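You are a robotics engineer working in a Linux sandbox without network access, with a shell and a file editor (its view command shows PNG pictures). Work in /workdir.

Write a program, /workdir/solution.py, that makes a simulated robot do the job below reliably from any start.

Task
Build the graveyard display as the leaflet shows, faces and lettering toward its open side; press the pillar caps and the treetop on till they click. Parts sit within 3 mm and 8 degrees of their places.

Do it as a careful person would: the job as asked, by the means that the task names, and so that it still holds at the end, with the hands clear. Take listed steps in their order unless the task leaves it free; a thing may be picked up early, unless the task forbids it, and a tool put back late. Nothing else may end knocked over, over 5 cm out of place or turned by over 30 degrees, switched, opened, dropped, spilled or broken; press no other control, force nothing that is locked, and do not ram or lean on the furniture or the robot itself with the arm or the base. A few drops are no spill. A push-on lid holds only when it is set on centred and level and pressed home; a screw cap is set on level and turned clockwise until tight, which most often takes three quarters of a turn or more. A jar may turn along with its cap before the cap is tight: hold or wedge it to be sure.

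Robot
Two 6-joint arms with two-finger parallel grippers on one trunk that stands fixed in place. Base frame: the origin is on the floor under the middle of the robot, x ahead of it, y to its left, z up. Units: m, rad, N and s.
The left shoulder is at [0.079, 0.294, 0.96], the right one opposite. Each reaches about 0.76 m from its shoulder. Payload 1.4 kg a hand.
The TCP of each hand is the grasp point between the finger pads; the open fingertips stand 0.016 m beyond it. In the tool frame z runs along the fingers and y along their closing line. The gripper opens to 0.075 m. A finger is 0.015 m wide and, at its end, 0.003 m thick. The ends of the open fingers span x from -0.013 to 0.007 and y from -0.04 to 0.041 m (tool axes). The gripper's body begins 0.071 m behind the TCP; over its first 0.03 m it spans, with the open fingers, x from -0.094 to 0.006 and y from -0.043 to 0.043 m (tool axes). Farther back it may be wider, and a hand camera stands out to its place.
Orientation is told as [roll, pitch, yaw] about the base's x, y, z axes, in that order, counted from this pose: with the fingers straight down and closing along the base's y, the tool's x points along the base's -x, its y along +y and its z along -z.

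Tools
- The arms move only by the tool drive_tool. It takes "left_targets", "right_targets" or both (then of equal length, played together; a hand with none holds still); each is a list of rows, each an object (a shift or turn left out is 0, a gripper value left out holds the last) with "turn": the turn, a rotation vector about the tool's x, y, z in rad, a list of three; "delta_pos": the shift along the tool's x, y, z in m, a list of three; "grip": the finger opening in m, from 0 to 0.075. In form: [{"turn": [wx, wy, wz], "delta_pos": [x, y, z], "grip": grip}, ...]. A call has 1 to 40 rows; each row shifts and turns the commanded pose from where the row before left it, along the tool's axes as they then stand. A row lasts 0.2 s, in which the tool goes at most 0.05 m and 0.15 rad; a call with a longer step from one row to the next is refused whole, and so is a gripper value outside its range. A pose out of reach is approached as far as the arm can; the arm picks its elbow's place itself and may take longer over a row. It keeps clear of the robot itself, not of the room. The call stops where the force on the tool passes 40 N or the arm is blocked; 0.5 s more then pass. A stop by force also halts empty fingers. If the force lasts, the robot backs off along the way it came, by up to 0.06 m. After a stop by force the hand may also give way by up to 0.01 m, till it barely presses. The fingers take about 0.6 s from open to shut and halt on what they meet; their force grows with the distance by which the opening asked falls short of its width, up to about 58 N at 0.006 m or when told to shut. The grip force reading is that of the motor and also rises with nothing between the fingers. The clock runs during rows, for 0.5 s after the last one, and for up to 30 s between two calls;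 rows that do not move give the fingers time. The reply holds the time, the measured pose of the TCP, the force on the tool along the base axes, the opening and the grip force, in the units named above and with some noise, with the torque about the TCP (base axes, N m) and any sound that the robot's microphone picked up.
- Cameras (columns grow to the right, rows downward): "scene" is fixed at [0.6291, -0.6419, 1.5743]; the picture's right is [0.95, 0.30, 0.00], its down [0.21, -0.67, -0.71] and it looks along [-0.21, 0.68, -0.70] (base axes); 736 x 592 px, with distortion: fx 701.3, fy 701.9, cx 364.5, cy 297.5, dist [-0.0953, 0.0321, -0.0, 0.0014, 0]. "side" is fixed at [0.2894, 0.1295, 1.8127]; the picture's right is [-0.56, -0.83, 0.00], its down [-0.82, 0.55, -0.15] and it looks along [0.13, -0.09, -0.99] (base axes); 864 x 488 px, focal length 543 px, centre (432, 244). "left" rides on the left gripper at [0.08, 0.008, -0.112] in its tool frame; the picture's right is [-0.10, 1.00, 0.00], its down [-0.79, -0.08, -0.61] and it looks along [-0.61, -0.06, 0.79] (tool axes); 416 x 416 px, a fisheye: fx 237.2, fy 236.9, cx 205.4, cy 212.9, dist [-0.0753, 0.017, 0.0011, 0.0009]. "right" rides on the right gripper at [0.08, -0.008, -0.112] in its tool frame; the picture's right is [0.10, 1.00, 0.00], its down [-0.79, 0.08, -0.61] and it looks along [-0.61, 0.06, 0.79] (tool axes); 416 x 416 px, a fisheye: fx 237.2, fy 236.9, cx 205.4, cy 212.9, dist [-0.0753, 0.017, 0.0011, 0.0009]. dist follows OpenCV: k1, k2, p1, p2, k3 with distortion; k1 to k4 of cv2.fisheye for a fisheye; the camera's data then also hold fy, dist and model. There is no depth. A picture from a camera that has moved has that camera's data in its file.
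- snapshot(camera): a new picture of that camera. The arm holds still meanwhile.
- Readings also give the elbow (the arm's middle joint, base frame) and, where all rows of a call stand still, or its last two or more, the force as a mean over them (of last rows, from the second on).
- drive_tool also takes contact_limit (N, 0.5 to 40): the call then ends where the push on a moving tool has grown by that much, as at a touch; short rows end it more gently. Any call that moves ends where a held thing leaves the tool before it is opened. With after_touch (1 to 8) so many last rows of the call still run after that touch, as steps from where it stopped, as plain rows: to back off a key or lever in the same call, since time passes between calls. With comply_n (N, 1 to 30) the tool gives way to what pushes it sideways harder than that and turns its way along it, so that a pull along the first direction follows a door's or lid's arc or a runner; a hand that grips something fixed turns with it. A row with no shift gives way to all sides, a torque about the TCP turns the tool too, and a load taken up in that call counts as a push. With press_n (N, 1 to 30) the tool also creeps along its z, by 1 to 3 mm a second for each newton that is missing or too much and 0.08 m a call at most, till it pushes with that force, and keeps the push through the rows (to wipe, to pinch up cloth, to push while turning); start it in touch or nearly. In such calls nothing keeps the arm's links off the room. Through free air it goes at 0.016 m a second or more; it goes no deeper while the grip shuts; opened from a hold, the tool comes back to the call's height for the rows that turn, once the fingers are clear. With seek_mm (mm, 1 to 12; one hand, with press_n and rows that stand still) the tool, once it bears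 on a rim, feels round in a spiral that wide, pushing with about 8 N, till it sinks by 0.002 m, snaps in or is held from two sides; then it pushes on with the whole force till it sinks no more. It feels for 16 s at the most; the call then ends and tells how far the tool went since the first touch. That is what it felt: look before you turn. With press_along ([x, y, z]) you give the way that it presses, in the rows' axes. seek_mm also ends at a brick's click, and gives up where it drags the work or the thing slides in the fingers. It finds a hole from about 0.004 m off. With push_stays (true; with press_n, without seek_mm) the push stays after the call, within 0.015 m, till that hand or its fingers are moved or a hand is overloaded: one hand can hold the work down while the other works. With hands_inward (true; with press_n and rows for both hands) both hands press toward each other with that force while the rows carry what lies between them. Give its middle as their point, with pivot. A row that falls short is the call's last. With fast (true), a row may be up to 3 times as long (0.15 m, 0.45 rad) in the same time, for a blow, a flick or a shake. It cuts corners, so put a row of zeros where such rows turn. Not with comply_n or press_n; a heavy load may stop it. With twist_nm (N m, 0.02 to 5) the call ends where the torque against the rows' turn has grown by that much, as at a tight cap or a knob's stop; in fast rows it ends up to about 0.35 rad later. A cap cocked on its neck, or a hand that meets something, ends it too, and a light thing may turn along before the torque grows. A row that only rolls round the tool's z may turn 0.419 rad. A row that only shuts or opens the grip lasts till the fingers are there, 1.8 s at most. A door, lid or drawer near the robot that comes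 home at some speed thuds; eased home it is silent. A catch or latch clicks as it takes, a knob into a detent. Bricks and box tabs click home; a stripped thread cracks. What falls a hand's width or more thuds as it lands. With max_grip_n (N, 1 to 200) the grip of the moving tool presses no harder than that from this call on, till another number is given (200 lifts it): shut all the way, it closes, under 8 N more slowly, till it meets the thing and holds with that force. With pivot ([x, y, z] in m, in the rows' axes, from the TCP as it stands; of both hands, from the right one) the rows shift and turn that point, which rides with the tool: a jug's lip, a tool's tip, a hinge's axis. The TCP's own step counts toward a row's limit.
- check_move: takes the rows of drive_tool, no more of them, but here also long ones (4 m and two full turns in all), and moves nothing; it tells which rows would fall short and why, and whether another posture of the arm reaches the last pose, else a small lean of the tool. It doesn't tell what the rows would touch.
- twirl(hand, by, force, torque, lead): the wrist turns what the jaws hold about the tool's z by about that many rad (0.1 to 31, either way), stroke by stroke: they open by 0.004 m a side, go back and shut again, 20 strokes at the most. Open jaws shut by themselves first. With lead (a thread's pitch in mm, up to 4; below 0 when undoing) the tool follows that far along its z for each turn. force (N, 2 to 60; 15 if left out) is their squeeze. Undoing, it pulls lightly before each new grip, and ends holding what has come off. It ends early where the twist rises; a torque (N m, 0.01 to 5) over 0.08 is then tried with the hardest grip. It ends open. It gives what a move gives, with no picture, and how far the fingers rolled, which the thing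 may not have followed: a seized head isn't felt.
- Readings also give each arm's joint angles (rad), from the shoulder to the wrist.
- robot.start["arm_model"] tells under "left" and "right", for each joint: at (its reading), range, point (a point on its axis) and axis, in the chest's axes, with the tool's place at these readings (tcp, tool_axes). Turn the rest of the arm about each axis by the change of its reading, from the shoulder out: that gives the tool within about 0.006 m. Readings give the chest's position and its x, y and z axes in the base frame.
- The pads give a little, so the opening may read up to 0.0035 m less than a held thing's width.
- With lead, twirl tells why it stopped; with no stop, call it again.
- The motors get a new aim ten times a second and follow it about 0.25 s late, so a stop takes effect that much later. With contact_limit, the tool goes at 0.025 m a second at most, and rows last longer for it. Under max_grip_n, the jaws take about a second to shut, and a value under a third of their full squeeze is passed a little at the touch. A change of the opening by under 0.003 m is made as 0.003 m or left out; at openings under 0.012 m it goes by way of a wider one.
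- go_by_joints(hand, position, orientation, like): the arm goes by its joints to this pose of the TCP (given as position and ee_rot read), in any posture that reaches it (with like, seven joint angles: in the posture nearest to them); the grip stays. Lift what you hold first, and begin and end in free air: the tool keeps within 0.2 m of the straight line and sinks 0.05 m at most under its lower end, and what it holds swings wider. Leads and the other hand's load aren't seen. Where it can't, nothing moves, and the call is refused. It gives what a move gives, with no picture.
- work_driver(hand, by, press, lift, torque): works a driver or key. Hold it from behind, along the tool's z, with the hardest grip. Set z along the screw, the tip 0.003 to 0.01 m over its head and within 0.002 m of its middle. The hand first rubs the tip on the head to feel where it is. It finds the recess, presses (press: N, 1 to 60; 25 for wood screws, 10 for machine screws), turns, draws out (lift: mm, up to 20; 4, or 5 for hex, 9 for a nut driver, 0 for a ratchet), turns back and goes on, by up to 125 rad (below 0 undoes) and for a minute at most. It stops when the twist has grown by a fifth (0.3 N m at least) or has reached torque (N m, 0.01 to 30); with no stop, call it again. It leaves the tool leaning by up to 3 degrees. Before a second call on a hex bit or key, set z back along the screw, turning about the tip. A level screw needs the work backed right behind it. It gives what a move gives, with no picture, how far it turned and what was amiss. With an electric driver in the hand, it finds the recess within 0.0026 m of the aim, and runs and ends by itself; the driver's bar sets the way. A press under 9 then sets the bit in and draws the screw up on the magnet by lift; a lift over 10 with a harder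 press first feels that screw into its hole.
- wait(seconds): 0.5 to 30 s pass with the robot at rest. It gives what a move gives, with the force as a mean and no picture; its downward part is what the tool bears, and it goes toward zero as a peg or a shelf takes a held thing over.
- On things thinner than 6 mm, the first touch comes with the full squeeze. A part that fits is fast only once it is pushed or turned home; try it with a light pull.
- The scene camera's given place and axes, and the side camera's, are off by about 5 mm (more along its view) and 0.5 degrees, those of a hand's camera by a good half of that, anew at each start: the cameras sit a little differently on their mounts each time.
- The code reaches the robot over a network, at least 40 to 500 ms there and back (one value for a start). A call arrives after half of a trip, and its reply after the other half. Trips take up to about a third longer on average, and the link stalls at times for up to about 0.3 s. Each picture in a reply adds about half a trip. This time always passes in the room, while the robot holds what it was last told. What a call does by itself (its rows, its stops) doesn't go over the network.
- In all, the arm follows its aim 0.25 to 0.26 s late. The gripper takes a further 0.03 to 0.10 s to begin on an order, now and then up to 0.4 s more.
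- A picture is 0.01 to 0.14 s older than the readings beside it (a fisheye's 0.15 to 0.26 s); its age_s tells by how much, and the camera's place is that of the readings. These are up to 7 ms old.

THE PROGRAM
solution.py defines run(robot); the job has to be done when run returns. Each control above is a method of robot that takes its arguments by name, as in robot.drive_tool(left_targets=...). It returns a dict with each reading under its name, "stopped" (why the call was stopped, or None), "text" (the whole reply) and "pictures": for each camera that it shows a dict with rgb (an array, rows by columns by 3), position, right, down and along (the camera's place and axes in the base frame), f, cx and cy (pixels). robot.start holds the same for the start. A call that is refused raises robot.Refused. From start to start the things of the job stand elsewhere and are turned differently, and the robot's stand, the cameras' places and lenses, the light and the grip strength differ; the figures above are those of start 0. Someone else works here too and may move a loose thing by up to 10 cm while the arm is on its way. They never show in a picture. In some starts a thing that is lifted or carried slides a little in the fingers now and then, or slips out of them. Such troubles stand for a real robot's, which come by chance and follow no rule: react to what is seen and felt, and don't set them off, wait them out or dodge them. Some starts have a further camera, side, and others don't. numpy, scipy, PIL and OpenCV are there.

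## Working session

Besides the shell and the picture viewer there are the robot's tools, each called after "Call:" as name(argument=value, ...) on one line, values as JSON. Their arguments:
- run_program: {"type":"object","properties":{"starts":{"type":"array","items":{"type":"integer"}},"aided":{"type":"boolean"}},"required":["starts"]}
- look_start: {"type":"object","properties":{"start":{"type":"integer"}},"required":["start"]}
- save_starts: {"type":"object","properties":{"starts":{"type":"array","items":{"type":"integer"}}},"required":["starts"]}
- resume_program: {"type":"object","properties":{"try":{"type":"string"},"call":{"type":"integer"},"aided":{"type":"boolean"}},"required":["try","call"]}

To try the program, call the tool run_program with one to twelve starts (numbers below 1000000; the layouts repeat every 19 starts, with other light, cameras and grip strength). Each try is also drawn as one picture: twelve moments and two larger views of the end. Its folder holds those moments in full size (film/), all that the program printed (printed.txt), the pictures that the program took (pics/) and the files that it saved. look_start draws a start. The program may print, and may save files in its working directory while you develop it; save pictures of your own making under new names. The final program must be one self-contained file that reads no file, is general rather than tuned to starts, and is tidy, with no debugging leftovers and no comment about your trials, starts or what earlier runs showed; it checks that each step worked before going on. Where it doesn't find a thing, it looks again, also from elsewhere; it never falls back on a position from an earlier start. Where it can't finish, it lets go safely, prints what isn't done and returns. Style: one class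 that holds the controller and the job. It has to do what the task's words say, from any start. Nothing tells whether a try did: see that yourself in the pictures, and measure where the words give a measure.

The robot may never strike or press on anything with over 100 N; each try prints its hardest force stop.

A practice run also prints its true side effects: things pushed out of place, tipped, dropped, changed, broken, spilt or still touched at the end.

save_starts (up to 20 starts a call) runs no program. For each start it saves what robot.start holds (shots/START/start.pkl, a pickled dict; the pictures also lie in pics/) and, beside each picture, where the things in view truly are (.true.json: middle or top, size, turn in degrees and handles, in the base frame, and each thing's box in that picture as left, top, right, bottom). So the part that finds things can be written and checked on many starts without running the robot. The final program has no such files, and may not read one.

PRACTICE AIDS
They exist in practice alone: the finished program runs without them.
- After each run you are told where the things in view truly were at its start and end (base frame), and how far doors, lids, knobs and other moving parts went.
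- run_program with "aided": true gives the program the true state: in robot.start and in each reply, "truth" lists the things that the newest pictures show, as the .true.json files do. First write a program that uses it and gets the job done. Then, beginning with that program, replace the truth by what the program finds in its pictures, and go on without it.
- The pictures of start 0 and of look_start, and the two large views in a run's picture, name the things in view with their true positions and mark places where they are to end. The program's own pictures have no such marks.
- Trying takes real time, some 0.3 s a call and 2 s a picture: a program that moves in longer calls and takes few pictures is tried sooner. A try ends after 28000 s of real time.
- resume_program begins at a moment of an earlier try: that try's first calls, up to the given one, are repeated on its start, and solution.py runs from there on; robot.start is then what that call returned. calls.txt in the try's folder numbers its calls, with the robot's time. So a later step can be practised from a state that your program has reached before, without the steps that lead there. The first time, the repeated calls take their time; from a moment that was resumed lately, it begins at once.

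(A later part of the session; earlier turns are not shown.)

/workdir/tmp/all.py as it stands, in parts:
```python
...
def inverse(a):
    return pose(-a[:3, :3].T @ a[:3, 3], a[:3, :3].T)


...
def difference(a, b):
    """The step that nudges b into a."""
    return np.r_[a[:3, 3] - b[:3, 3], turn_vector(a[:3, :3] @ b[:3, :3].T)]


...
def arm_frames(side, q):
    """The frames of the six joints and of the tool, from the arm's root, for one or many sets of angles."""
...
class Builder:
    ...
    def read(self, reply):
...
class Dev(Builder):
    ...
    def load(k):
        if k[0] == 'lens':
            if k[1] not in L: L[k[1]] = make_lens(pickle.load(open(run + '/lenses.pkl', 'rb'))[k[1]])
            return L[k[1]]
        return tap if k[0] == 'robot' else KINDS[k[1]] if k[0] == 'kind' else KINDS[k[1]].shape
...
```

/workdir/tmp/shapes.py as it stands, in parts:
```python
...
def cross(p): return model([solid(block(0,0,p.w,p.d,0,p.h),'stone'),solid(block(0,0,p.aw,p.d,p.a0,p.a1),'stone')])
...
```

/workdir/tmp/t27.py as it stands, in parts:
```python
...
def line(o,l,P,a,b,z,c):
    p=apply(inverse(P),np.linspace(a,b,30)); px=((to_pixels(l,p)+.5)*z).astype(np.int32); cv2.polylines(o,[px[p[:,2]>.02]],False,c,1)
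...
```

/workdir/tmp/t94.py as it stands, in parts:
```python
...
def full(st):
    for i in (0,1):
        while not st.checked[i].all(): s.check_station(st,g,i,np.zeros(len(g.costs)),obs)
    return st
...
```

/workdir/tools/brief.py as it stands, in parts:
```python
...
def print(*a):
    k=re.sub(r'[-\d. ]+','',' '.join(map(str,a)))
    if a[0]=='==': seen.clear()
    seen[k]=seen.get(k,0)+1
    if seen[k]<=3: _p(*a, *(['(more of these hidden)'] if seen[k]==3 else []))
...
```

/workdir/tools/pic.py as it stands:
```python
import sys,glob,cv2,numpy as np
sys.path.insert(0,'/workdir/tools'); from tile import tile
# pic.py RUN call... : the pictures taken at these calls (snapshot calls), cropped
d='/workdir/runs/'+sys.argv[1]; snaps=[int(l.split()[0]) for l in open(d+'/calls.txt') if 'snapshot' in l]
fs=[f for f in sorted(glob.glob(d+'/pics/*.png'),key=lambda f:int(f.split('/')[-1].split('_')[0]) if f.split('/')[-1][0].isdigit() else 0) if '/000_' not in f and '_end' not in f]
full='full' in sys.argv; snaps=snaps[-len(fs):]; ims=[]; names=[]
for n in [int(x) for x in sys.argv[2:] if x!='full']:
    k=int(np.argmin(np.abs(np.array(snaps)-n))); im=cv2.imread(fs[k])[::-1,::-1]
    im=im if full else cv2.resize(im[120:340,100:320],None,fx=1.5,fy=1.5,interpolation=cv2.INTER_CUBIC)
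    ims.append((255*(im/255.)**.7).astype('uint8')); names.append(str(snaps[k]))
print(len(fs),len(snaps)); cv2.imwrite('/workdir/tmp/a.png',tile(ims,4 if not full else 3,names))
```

```bash
cd /workdir; for r in 0 3 6 10 13 16 18; do echo == $r; grep -n "fence.*lean True" -A16 runs/041_start$r/printed.txt | grep -E "PLAN|landed|grip|leaned|held|TROUBLE|!" | sed 's/^[0-9]*[-:]//; s/  */ /g' | cut -c1-135; done 2>/dev/null | head -120
```

```text
== 0
468 PLAN t962 cpu69 left fence [601.4 253.7] left cost 1.9 to left fence tilts 13 10 w4 z32 lean True
471 landed [-0.1 1.7 2.5 0.1 -0.4 0.2] [-2.2 0.3 0.9]
472 landed [2.7 0.8 2.3 0.1 -1.0 0.2] [-0.8 -0.4 1.1]
473 landed [-3.1 1.3 -6.1 0.1 0.1 0.0] [1.2 -0.1 0.3]
475 landed [4.4 -1.7 7.4 -0.2 -0.9 0.0] [-0.4 -0.4 0.8]
476 landed [-1.3 -0.9 -3.6 0.2 0.5 0.2] [-0.5 -0.3 0.7]
477 landed [3.7 -1.0 4.5 0.1 -0.5 0.0] [-3.0 0.7 0.0]
479 landed [-0.3 0.3 7.9 -0.0 -0.6 0.2] [-0.4 -1.2 0.2]
480 landed [-2.6 0.6 -3.3 0.0 0.7 0.1] [-1.8 1.0 1.0]
481 landed [1.5 0.5 -2.6 -0.0 -0.1 -0.1] [-0.5 1.4 0.7]
482 grip 3.5 of 4.0, 20.2 N
483 leaned 3.50 781.34
485 fence q0.61 s6.1 b1.00 err[4.3 -0.9 0.1] held [4.4 0.0 43.6]
485 PLAN t991 cpu69 left fence [599.3 258.9] left cost 1.4 to left fence tilts 10 11 w5 z25 lean False
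487 fence q0.54 s8.0 b1.00 err[-2.9 2.0 6.7] held [7.8 2.9 35.9]
500 PLAN t1018 cpu72 right fence [639.5 253.0] left cost 3.6 to right fence tilts 28 20 w4 z38 lean True
503 landed [-1.3 0.2 2.2 0.1 0.1 0.0] [-2.9 0.7 0.1]
504 landed [0.3 1.4 1.8 0.1 -0.1 0.2] [-3.1 0.4 1.1]
505 landed [0.5 0.6 1.3 -0.1 -0.1 0.2] [-4.4 -0.5 0.6]
506 grip 4.8 of 4.0, 9.0 N
507 leaned 3.50 799.96
509 fence q0.47 s0.5 b1.00 err[2.3 -1.0 3.5] held [12.8 -0.0 48.0]
511 fence q0.38 s1.1 b1.00 err[-0.7 0.9 2.8] held [13.6 0.2 47.5]
514 fence q0.34 s1.5 b1.00 err[-0.9 1.3 3.3] held [13.5 0.0 47.3]
== 3
== 6
604 PLAN t1277 cpu103 left fence [607.6 302.4] left cost 2.0 to left fence tilts 13 10 w4 z32 lean True
608 landed [-1.5 -0.2 1.7 -0.2 -0.2 -0.0] [-0.4 -1.1 0.6]
609 landed [1.3 1.3 3.2 -0.1 -0.2 0.2] [-3.7 -0.3 -0.1]
610 landed [-1.4 0.6 -0.6 0.0 -0.1 0.4] [0.2 -1.0 0.5]
611 grip 3.9 of 4.0, 7.2 N
612 leaned 3.90 786.86
614 fence q0.34 s1.1 b1.00 err[2.8 -0.9 0.4] held [5.9 -0.0 36.6]
616 fence q0.29 s1.8 b1.00 err[-0.2 0.4 0.9] held [5.9 0.5 36.5]
619 fence q0.26 s0.9 b1.00 err[0.7 0.1 -0.1] held [5.2 0.3 36.6]
629 PLAN t1328 cpu105 right fence [645.9 301.9] left cost 3.4 to right fence tilts 22 10 w4 z38 lean True
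632 landed [-0.2 0.3 3.3 -0.1 -0.6 -0.0] [-2.2 0.2 -1.0]
633 landed [0.1 0.6 1.7 -0.0 -0.6 -0.0] [-2.1 0.9 1.0]
634 landed [-3.5 1.6 -1.2 0.2 0.5 0.1] [-2.6 -0.3 0.1]
636 landed [0.1 -2.9 -0.3 -0.1 0.1 -0.3] [-1.8 0.5 0.2]
637 landed [0.4 0.8 0.9 0.1 0.1 -0.2] [-2.1 -0.4 -0.5]
638 landed [-0.0 1.8 -1.0 0.2 0.3 -0.2] [-2.8 0.6 1.2]
640 landed [0.4 -1.6 -0.1 0.1 0.3 -0.1] [-2.7 -0.5 0.0]
641 landed [1.0 -0.6 0.6 -0.1 0.2 -0.3] [-2.3 -0.1 0.6]
642 landed [2.6 1.4 3.3 0.2 -0.4 -0.1] [-2.1 0.3 -0.1]
643 TROUBLE the fingers do not get to the fence
644 PLAN t1356 cpu105 right fence [645.9 302.0] left cost 3.6 to right fence tilts 28 20 w4 z38 lean True
647 landed [-1.1 -0.9 3.8 -0.2 -0.1 -0.0] [-3.0 0.4 -0.1]
648 landed [1.6 -0.9 2.5 -0.2 -0.4 -0.3] [-1.1 0.1 0.4]
649 landed [1.6 2.3 2.3 0.1 -0.5 -0.1] [-0.9 0.9 0.5]
651 landed [-2.6 0.4 -5.8 0.5 0.4 -0.2] [-1.0 -0.2 -0.5]
652 landed [2.6 -2.3 1.8 -0.1 -0.3 -0.3] [-2.5 0.0 0.1]
653 landed [-3.5 0.3 -4.8 0.1 0.6 -0.3] [-1.7 0.5 0.4]
655 landed [5.0 -0.7 8.1 -0.2 -1.0 -0.1] [-0.5 0.3 0.5]
656 landed [0.5 -1.3 1.5 -0.2 -0.2 -0.2] [-0.8 -0.6 0.4]
657 landed [2.8 0.5 4.7 -0.2 -0.6 -0.2] [-1.8 0.9 -0.7]
658 TROUBLE the fingers do not get to the fence
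659 PLAN t1380 cpu106 right fence [642.8 301.1] left cost 4.8 to right fence tilts 19 10 w4 z38 lean True
662 landed [1.3 -1.8 -1.3 -0.3 -0.2 -0.2] [1.7 0.2 -0.9]
663 landed [-0.1 0.1 1.6 0.2 -0.2 -0.1] [-1.4 0.2 0.9]
664 landed [0.8 -0.2 1.2 -0.2 -0.2 -0.4] [-2.6 -0.2 1.2]
665 grip 5.6 of 4.0, 49.6 N
666 ! stopped in row 6 (left hand): the held thing left the tool; the commanded pose is now the measured one ['stopped in row 6 (left h
666 TROUBLE a part slipped out of the fingers
669 PLAN t1401 cpu107 right fence [645.8 301.9] left cost 3.5 to right fence tilts 22 10 w4 z38 lean True
671 TROUBLE the fence is not where it was
674 PLAN t1419 cpu108 right fence [645.8 302.0] left cost 3.7 to right fence tilts 22 10 w4 z32 lean True
676 TROUBLE the fence is not where it was
683 PLAN t1452 cpu110 right fence [607.5 302.4] left cost 2.6 to right fence tilts 21 20 w4 z32 lean True
687 landed [-10.4 -0.6 -9.3 0.0 1.8 -0.3] [-0.6 0.0 -1.4]
688 landed [1.7 -1.1 2.9 -0.2 -0.2 -0.3] [-0.8 -0.1 0.2]
689 landed [-0.4 -0.2 2.4 -0.0 -0.2 -0.1] [-0.6 -0.1 0.8]
691 landed [-0.5 0.5 -0.5 -0.1 -0.0 -0.1] [-1.7 -0.6 0.8]
692 landed [-1.3 0.6 -0.4 -0.1 0.1 -0.1] [-1.9 -0.2 0.7]
693 landed [0.1 -0.4 -0.4 -0.0 0.1 -0.1] [-1.5 -0.4 0.6]
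694 grip 0.0 of 4.0, 9.3 N
695 leaned 0.00 789.70
697 TROUBLE the fence is not in the fingers
704 PLAN t1503 cpu112 right fence [569.3 302.9] left cost 1.6 to right fence tilts 20 20 w4 z38 lean False
724 PLAN t1545 cpu114 right fence [607.5 302.4] left cost 2.4 to right fence tilts 21 20 w4 z32 lean True
727 landed [-14.1 -1.3 -13.8 -0.2 2.5 -0.1] [-1.0 0.1 -1.5]
728 landed [0.5 -1.4 0.5 -0.2 -0.3 -0.1] [-1.9 -0.5 0.1]
729 landed [0.9 -0.1 1.1 -0.0 -0.3 0.0] [-3.2 -0.2 1.0]
730 grip 1.1 of 4.0, 0.1 N
731 leaned 1.10 788.71
733 TROUBLE the fence is not in the fingers
740 TROUBLE no way to move the fence
740 TROUBLE no way to move the fence
740 TROUBLE no way to move the fence
740 TROUBLE no way to move the fence
== 10
457 PLAN t1096 cpu68 back fence [607.8 242.7] left cost 3.7 to back fence tilts 42 40 w4 z38 lean True
460 landed [-1.0 1.4 1.3 0.1 0.0 -0.2] [-3.0 -0.8 -0.9]
461 landed [-1.5 0.2 -1.4 -0.1 0.3 -0.2] [0.0 0.3 -0.2]
462 landed [1.7 0.8 0.9 -0.1 0.0 -0.2] [-3.5 -0.6 0.9]
464 landed [-0.2 -0.4 1.4 0.1 0.1 0.3] [0.0 0.6 0.2]
465 landed [0.0 -0.4 0.8 0.0 0.0 0.2] [0.4 -1.1 -0.5]
466 landed [-0.2 0.6 0.7 -0.1 0.1 0.2] [-0.7 0.5 0.8]
467 grip 4.0 of 4.0, 8.5 N
468 leaned 4.00 798.60
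470 fence q0.47 s1.4 b1.00 err[4.5 -0.1 1.6] held [22.5 0.0 35.8]
472 fence q0.48 s3.0 b1.00 err[0.1 -1.2 0.4] held [20.8 0.1 38.6]
475 fence q0.46 s2.9 b1.00 err[-0.4 -1.1 -0.8] held [20.2 0.0 39.5]
485 PLAN t1156 cpu71 left fence [645.8 241.7] left cost 3.4 to left fence tilts 22 10 w4 z38 lean True
488 landed [1.4 1.1 0.6 0.1 -0.1 0.3] [-2.4 0.2 0.0]
489 landed [-3.4 0.6 -3.1 0.2 0.8 0.1] [-1.8 1.8 0.7]
490 landed [3.4 -0.7 2.8 0.0 -0.1 0.1] [-2.5 1.0 0.3]
492 landed [1.2 0.3 1.7 0.2 -0.3 -0.1] [-3.5 0.1 -0.3]
493 landed [-2.4 -0.6 -1.4 -0.0 0.1 -0.3] [-1.4 0.0 0.9]
494 landed [0.7 0.6 2.9 0.0 -0.1 -0.1] [-2.7 1.1 -0.2]
496 landed [0.5 -0.4 2.7 0.1 -0.2 -0.1] [-0.3 0.6 -0.4]
497 landed [-0.8 -0.5 -1.8 0.0 0.1 -0.2] [-2.2 0.9 0.7]
498 landed [0.2 -0.0 0.6 -0.0 -0.4 0.1] [-2.3 0.6 0.1]
499 grip 5.5 of 4.0, 6.1 N
500 ! stopped in row 6 (left hand): the held thing left the tool; the commanded pose is now the measured one ['stopped in row 6 (left h
500 TROUBLE a part slipped out of the fingers
503 PLAN t1195 cpu72 left fence [645.6 241.6] left cost 3.4 to left fence tilts 22 10 w4 z32 lean True
506 landed [-0.4 0.4 -0.7 0.0 0.2 0.1] [1.6 -0.8 0.2]
507 landed [1.7 0.4 3.0 0.0 -0.4 0.4] [-2.2 0.1 0.5]
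```

```bash
cd /workdir && cat tmp/t85.py | head -30; cat > tmp/t102.py <<'E'
import pickle,glob,numpy as np,cv2
def moves(run):
    out=[]
    with open(f'/workdir/runs/{run}/moves.pkl','rb') as f:
        while True:
            try: out.append(pickle.load(f))
            except EOFError: return out
M=[dict(m,run=r) for r in [d.split('/')[-1] for d in sorted(glob.glob('/workdir/runs/041*'))] for m in moves(r)]
if __name__=='__main__':
  print(len(M))
  import collections; print(collections.Counter((len(m['path']),m['rest']) for m in M if len(m['path'])<10).most_common(12))
  try:
    import matplotlib; print('mpl')
  except Exception as e: print(e)
E
python tmp/t102.py
```

```text
exec(open('/workdir/tools/off.py').read())
def moves(run):
    f=open(f'/workdir/runs/{run}/moves.pkl','rb')
    while True:
        try: yield pickle.load(f)
        except EOFError: return
for run,n in (('038_start4',29),('038_start8',35),('039_start15',9)):
    for m in moves(run):
        if m['n']==n:
            T=lambda q:arm_frames(m['side'],q)[6]
            print(run,m['side'],'rows',len(m['sent']),'goal',m['path'][-1].round(2),'err',((m['a1']-m['path'][-1])*1e3).round(),'cart',f1(difference(T(m['a1']),T(m['path'][-1]))*D6),m['stopped'],'spare',f1([solve_arm(m['side'],T(q))[1]*1e3 for q in m['path'][::4]]))
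4390
[((4, 1), 1323), ((3, 0), 582), ((8, 1), 387), ((4, 2), 220), ((8, 3), 204), ((5, 3), 201), ((4, 3), 193), ((2, 0), 132), ((4, 0), 117), ((5, 0), 80), ((3, 1), 50), ((6, 1), 43)]
No module named 'matplotlib'
```

```bash
cd /workdir && cat > tools/plot.py <<'E'
import numpy as np,cv2
def scatter(sets,xl,yl,title='',size=(400,300)):
    im=np.full((size[1],size[0],3),255,np.uint8); P=lambda x,y:(int((x-xl[0])/(xl[1]-xl[0])*size[0]),int((yl[1]-y)/(yl[1]-yl[0])*size[1]))
    def ticks(l):
        s=10**np.floor(np.log10((l[1]-l[0])/3)); s*=1 if (l[1]-l[0])/s<10 else 2 if (l[1]-l[0])/s<20 else 5
        return np.arange(np.ceil(l[0]/s)*s,l[1],s)
    for x in ticks(xl): cv2.line(im,P(x,yl[0]),P(x,yl[1]),(150,)*3 if abs(x)<1e-9 else (225,)*3); cv2.putText(im,'%g'%x,(P(x,0)[0],size[1]-3),0,.33,(0,0,0))
    for y in ticks(yl): cv2.line(im,P(xl[0],y),P(xl[1],y),(150,)*3 if abs(y)<1e-9 else (225,)*3); cv2.putText(im,'%g'%y,(2,P(0,y)[1]),0,.33,(0,0,0))
    for (x,y),c in zip(sets,[(0,0,220),(220,0,0),(0,160,0),(0,150,220),(180,0,180),(0,0,0)]):
        for a,b in zip(x,y):
            if np.isfinite(a+b): cv2.circle(im,P(np.clip(a,xl[0],xl[1]),np.clip(b,yl[0],yl[1])),1,c,-1)
    cv2.putText(im,title,(30,14),0,.45,(0,0,0)); cv2.rectangle(im,(0,0),(size[0]-1,size[1]-1),(0,0,0)); return im
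def sheet(ims,cols,path='/workdir/tmp/a.png'):
    ims=ims+[ims[0]*0+255]*(-len(ims)%cols); cv2.imwrite(path,np.vstack([np.hstack(ims[i:i+cols]) for i in range(0,len(ims),cols)]))
E
cat > tmp/t103.py <<'E'
import sys; sys.path+=['tools','tmp']
from plot import *; from t102 import M
ims=[]
for key in ((4,1),(8,1)):
    S=[m for m in M if (len(m['path']),m['rest'])==key and not m['stopped'] and (key!=(4,1) or not m['held'])]
    tr=np.array([m['path'][-1]-m['a0'] for m in S])*1e3; er=np.array([m['a1']-m['path'][-1] for m in S])*1e3; w=np.array([np.sign(m['c0']-m['a0']) for m in S])
    for j in range(6):
        same=w[:,j]==np.sign(tr[:,j])
        ims.append(scatter([(tr[same,j],er[same,j]),(tr[~same,j],er[~same,j])],(-100,100),(-20,20),f'{key} joint {j} err vs travel'))
sheet(ims,3)
E
python tmp/t103.py
```

```text
(no output)
```

View /workdir/tmp/a.png

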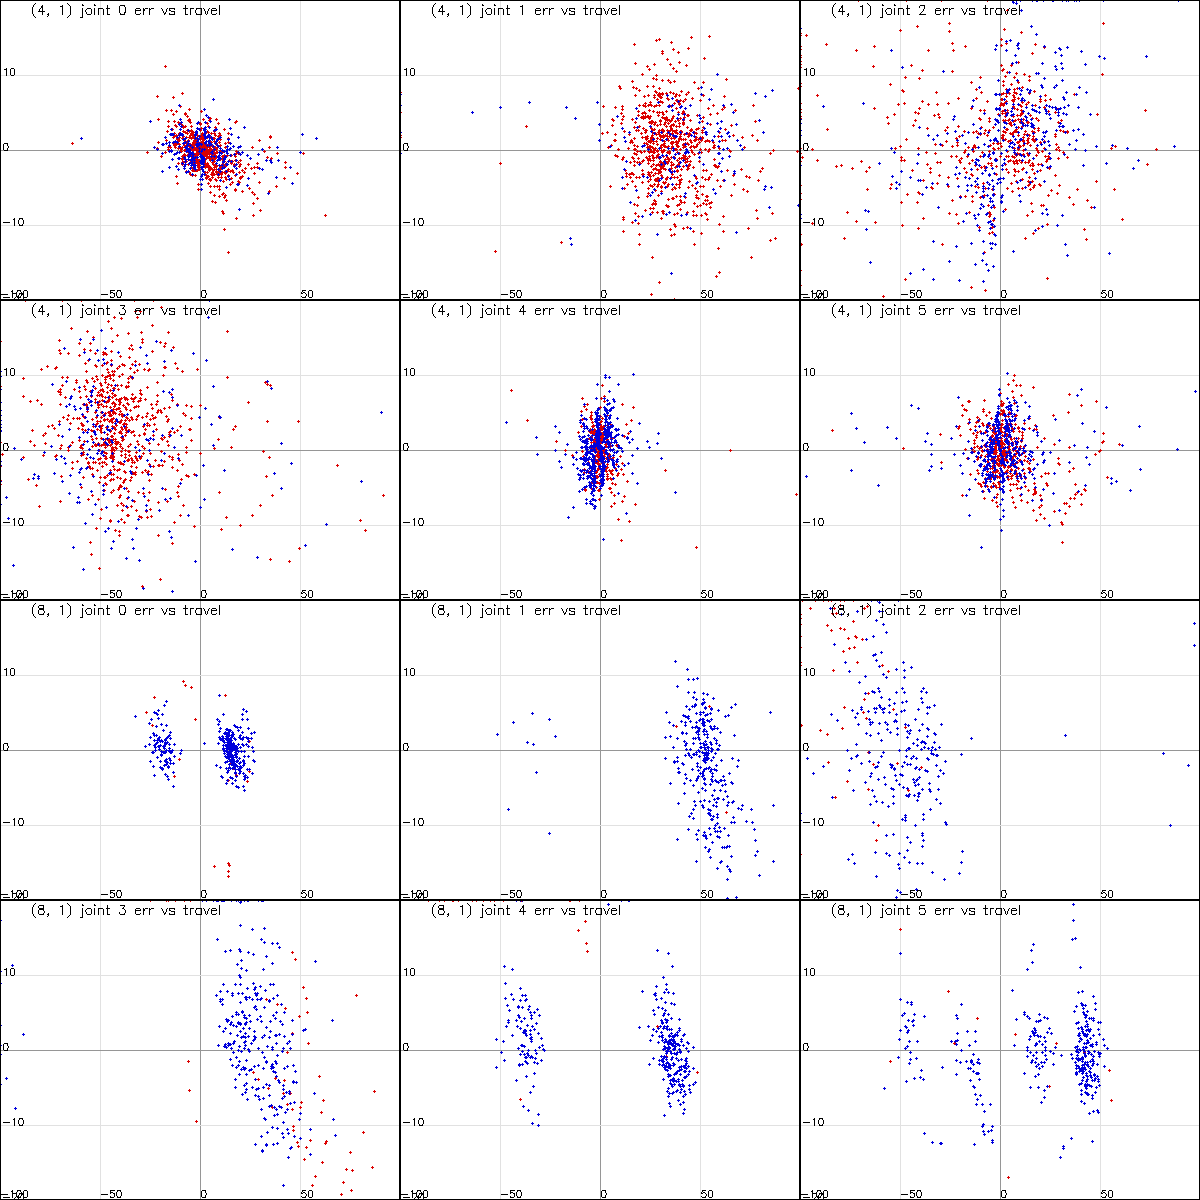

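```bash
cd /workdir && cat > tmp/t104.py <<'E'
import sys; sys.path+=['tools','tmp']
exec(open('/workdir/tools/off.py').read())
from plot import *; from t102 import M
T=lambda m,q:arm_frames(m['side'],q)[6]
S=[m for m in M if m['free'] and not m['stopped'] and len(m['path'])>9 and len(m['sent'])<=40]
print(len(S))
X_,Y_,L=[],[],[]
for m in S:
    c0,c1,a0=T(m,m['c0']),T(m,m['sent'][-1]),T(m,m['a0'])
    run=m['path'][-1]-m['path'][-6]; 
    err=difference(T(m,m['a1']),T(m,m['path'][-1]))
    d=difference(a0,c0); shift=c1[:3,3]-c0[:3,3]
    X_.append(np.cross(d[3:],shift)); Y_.append(err[:3]); L.append(np.r_[difference(c1,c0),err[3:],d])
X_,Y_,L=np.array(X_)*1e3,np.array(Y_)*1e3,np.array(L)
ims=[scatter([(X_[:,k],Y_[:,k])],(-10,10),(-10,10),f'H2 {k}') for k in range(3)]
ims+=[scatter([(L[:,k]*1e3,Y_[:,k])],(-300,300),(-10,10),f'err vs shift {k}') for k in range(3)]
ims+=[scatter([(L[:,3+k],L[:,6+k]*1e3)],(-2,2),(-30,30),f'rot err vs turn {k}') for k in range(3)]
sheet(ims,3); print(Y_.std(0),L[:,6:9].std(0)*1e3)
E
python tmp/t104.py
```

```text
728
[1.54 1.36 2.  ] [5.09 6.31 3.8 ]
```

View /workdir/tmp/a.png

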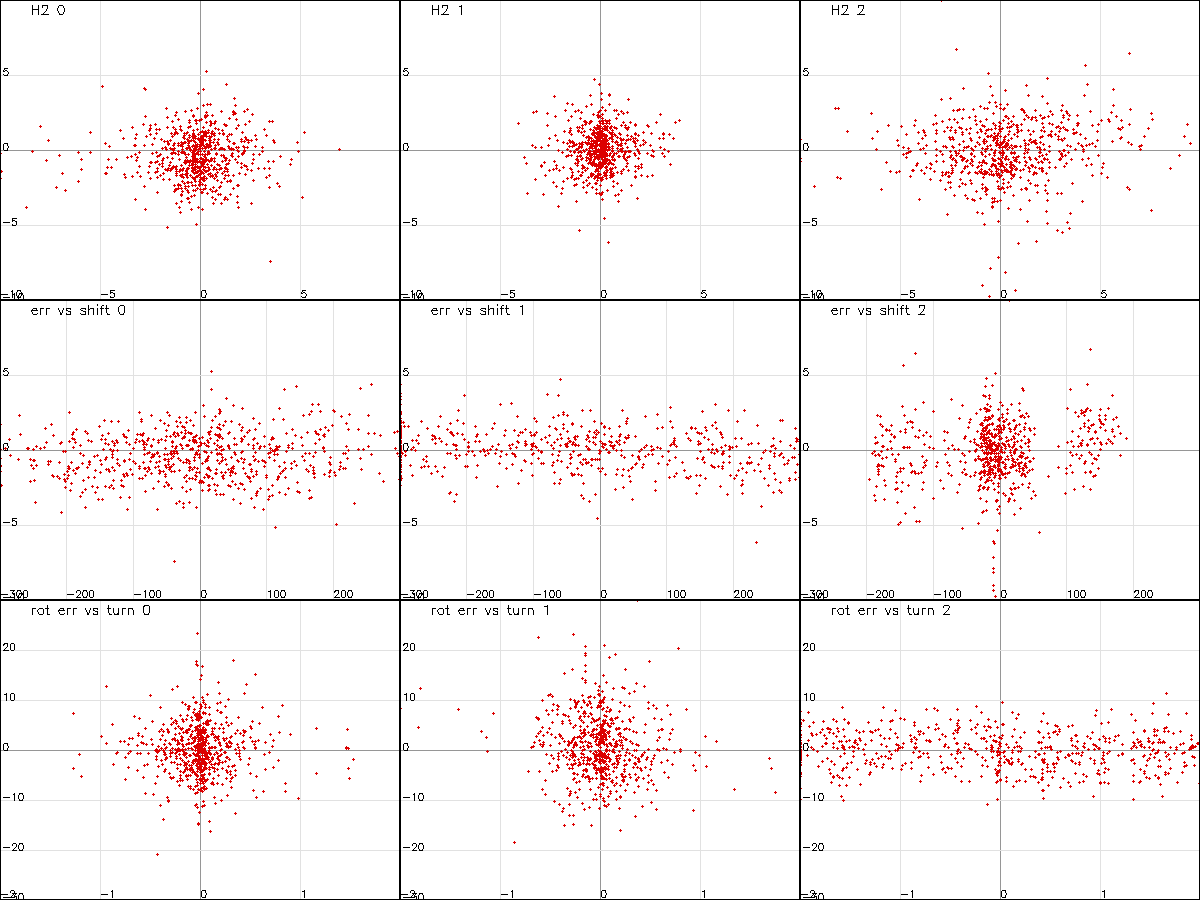

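```bash
cd /workdir && cat > tmp/t105.py <<'E'
import sys; sys.path+=['tools','tmp']
exec(open('/workdir/tools/off.py').read())
from plot import *; from t102 import M
T=lambda m,q:arm_frames(m['side'],q)[6]
ims=[]
for run in ('041_start0','041_start3','041_start13'):
    S=[m for m in M if m['run']==run and m['side']==1]; U=None; D=[]; prev=None
    for m in S[4:]:
        U=T(m,m['c0']) if U is None else U@inverse(T(m,prev['c1']))@T(m,m['c0'])
        U=U@inverse(T(m,m['c0']))@T(m,m['sent'][-1]); prev=m
        if m['stopped']: U=T(m,m['c1'])
        D.append(np.r_[m['n'],difference(T(m,m['c1']),U)*1e3])
    D=np.array(D)
    ims+=[scatter([(D[:,0],D[:,1+k]) for k in range(3)],(0,800),(-40,40),run+' pos',(600,300)),scatter([(D[:,0],D[:,4+k]) for k in range(3)],(0,800),(-60,60),'rot',(600,300))]
sheet(ims,2)
E
python tmp/t105.py
```

```text
(no output)
```

View /workdir/tmp/a.png

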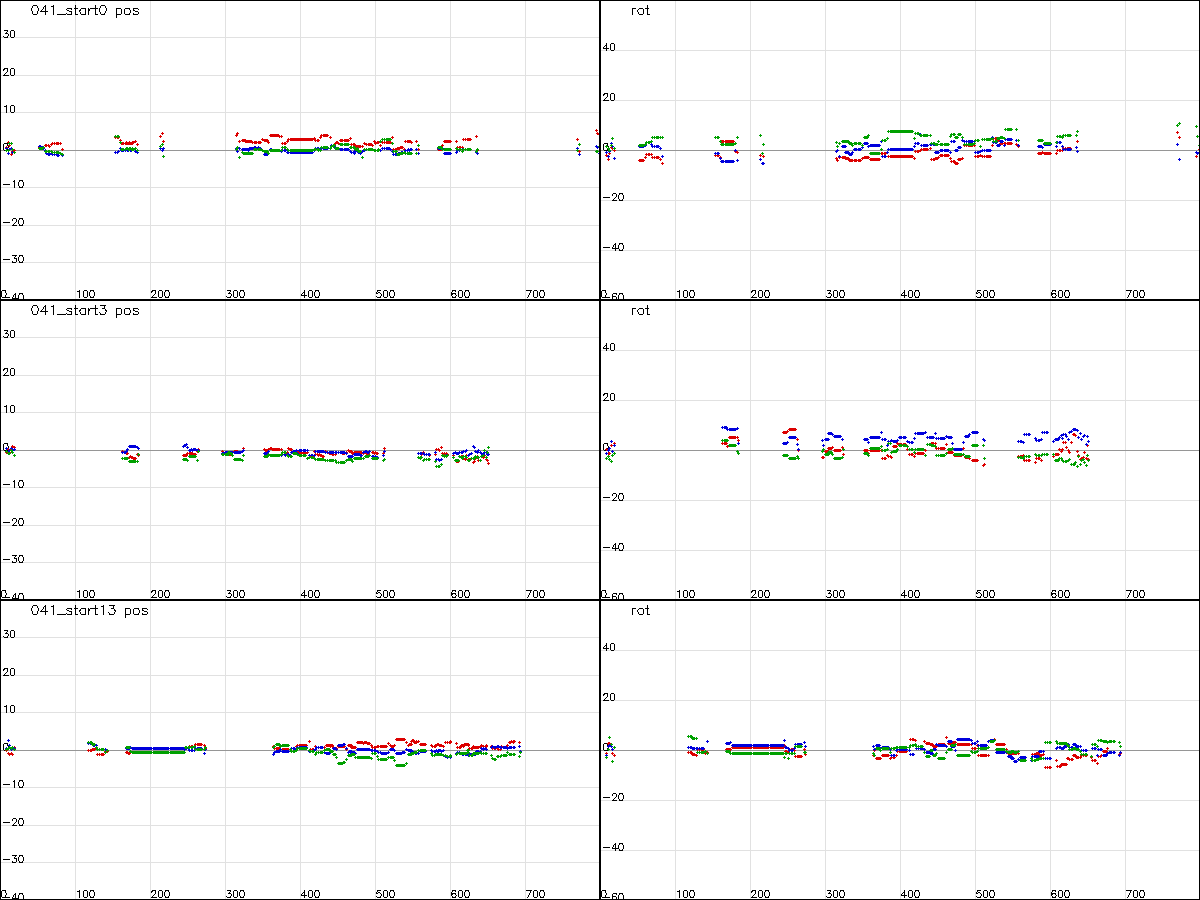

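```bash
cd /workdir && ls && wc -l src/*.py
```

```text
pics
runs
shots
solution.py
src
start0
tmp
tools
   105 src/a_geometry.py
   121 src/b_shapes.py
   229 src/b_things.py
   283 src/c_vision.py
   173 src/c_vision2.py
   100 src/d_arms.py
   168 src/d_grasps.py
   376 src/e_core.py
   315 src/f_find.py
   271 src/g_plan.py
   361 src/h_handle.py
   233 src/i_job.py
  2735 total
```

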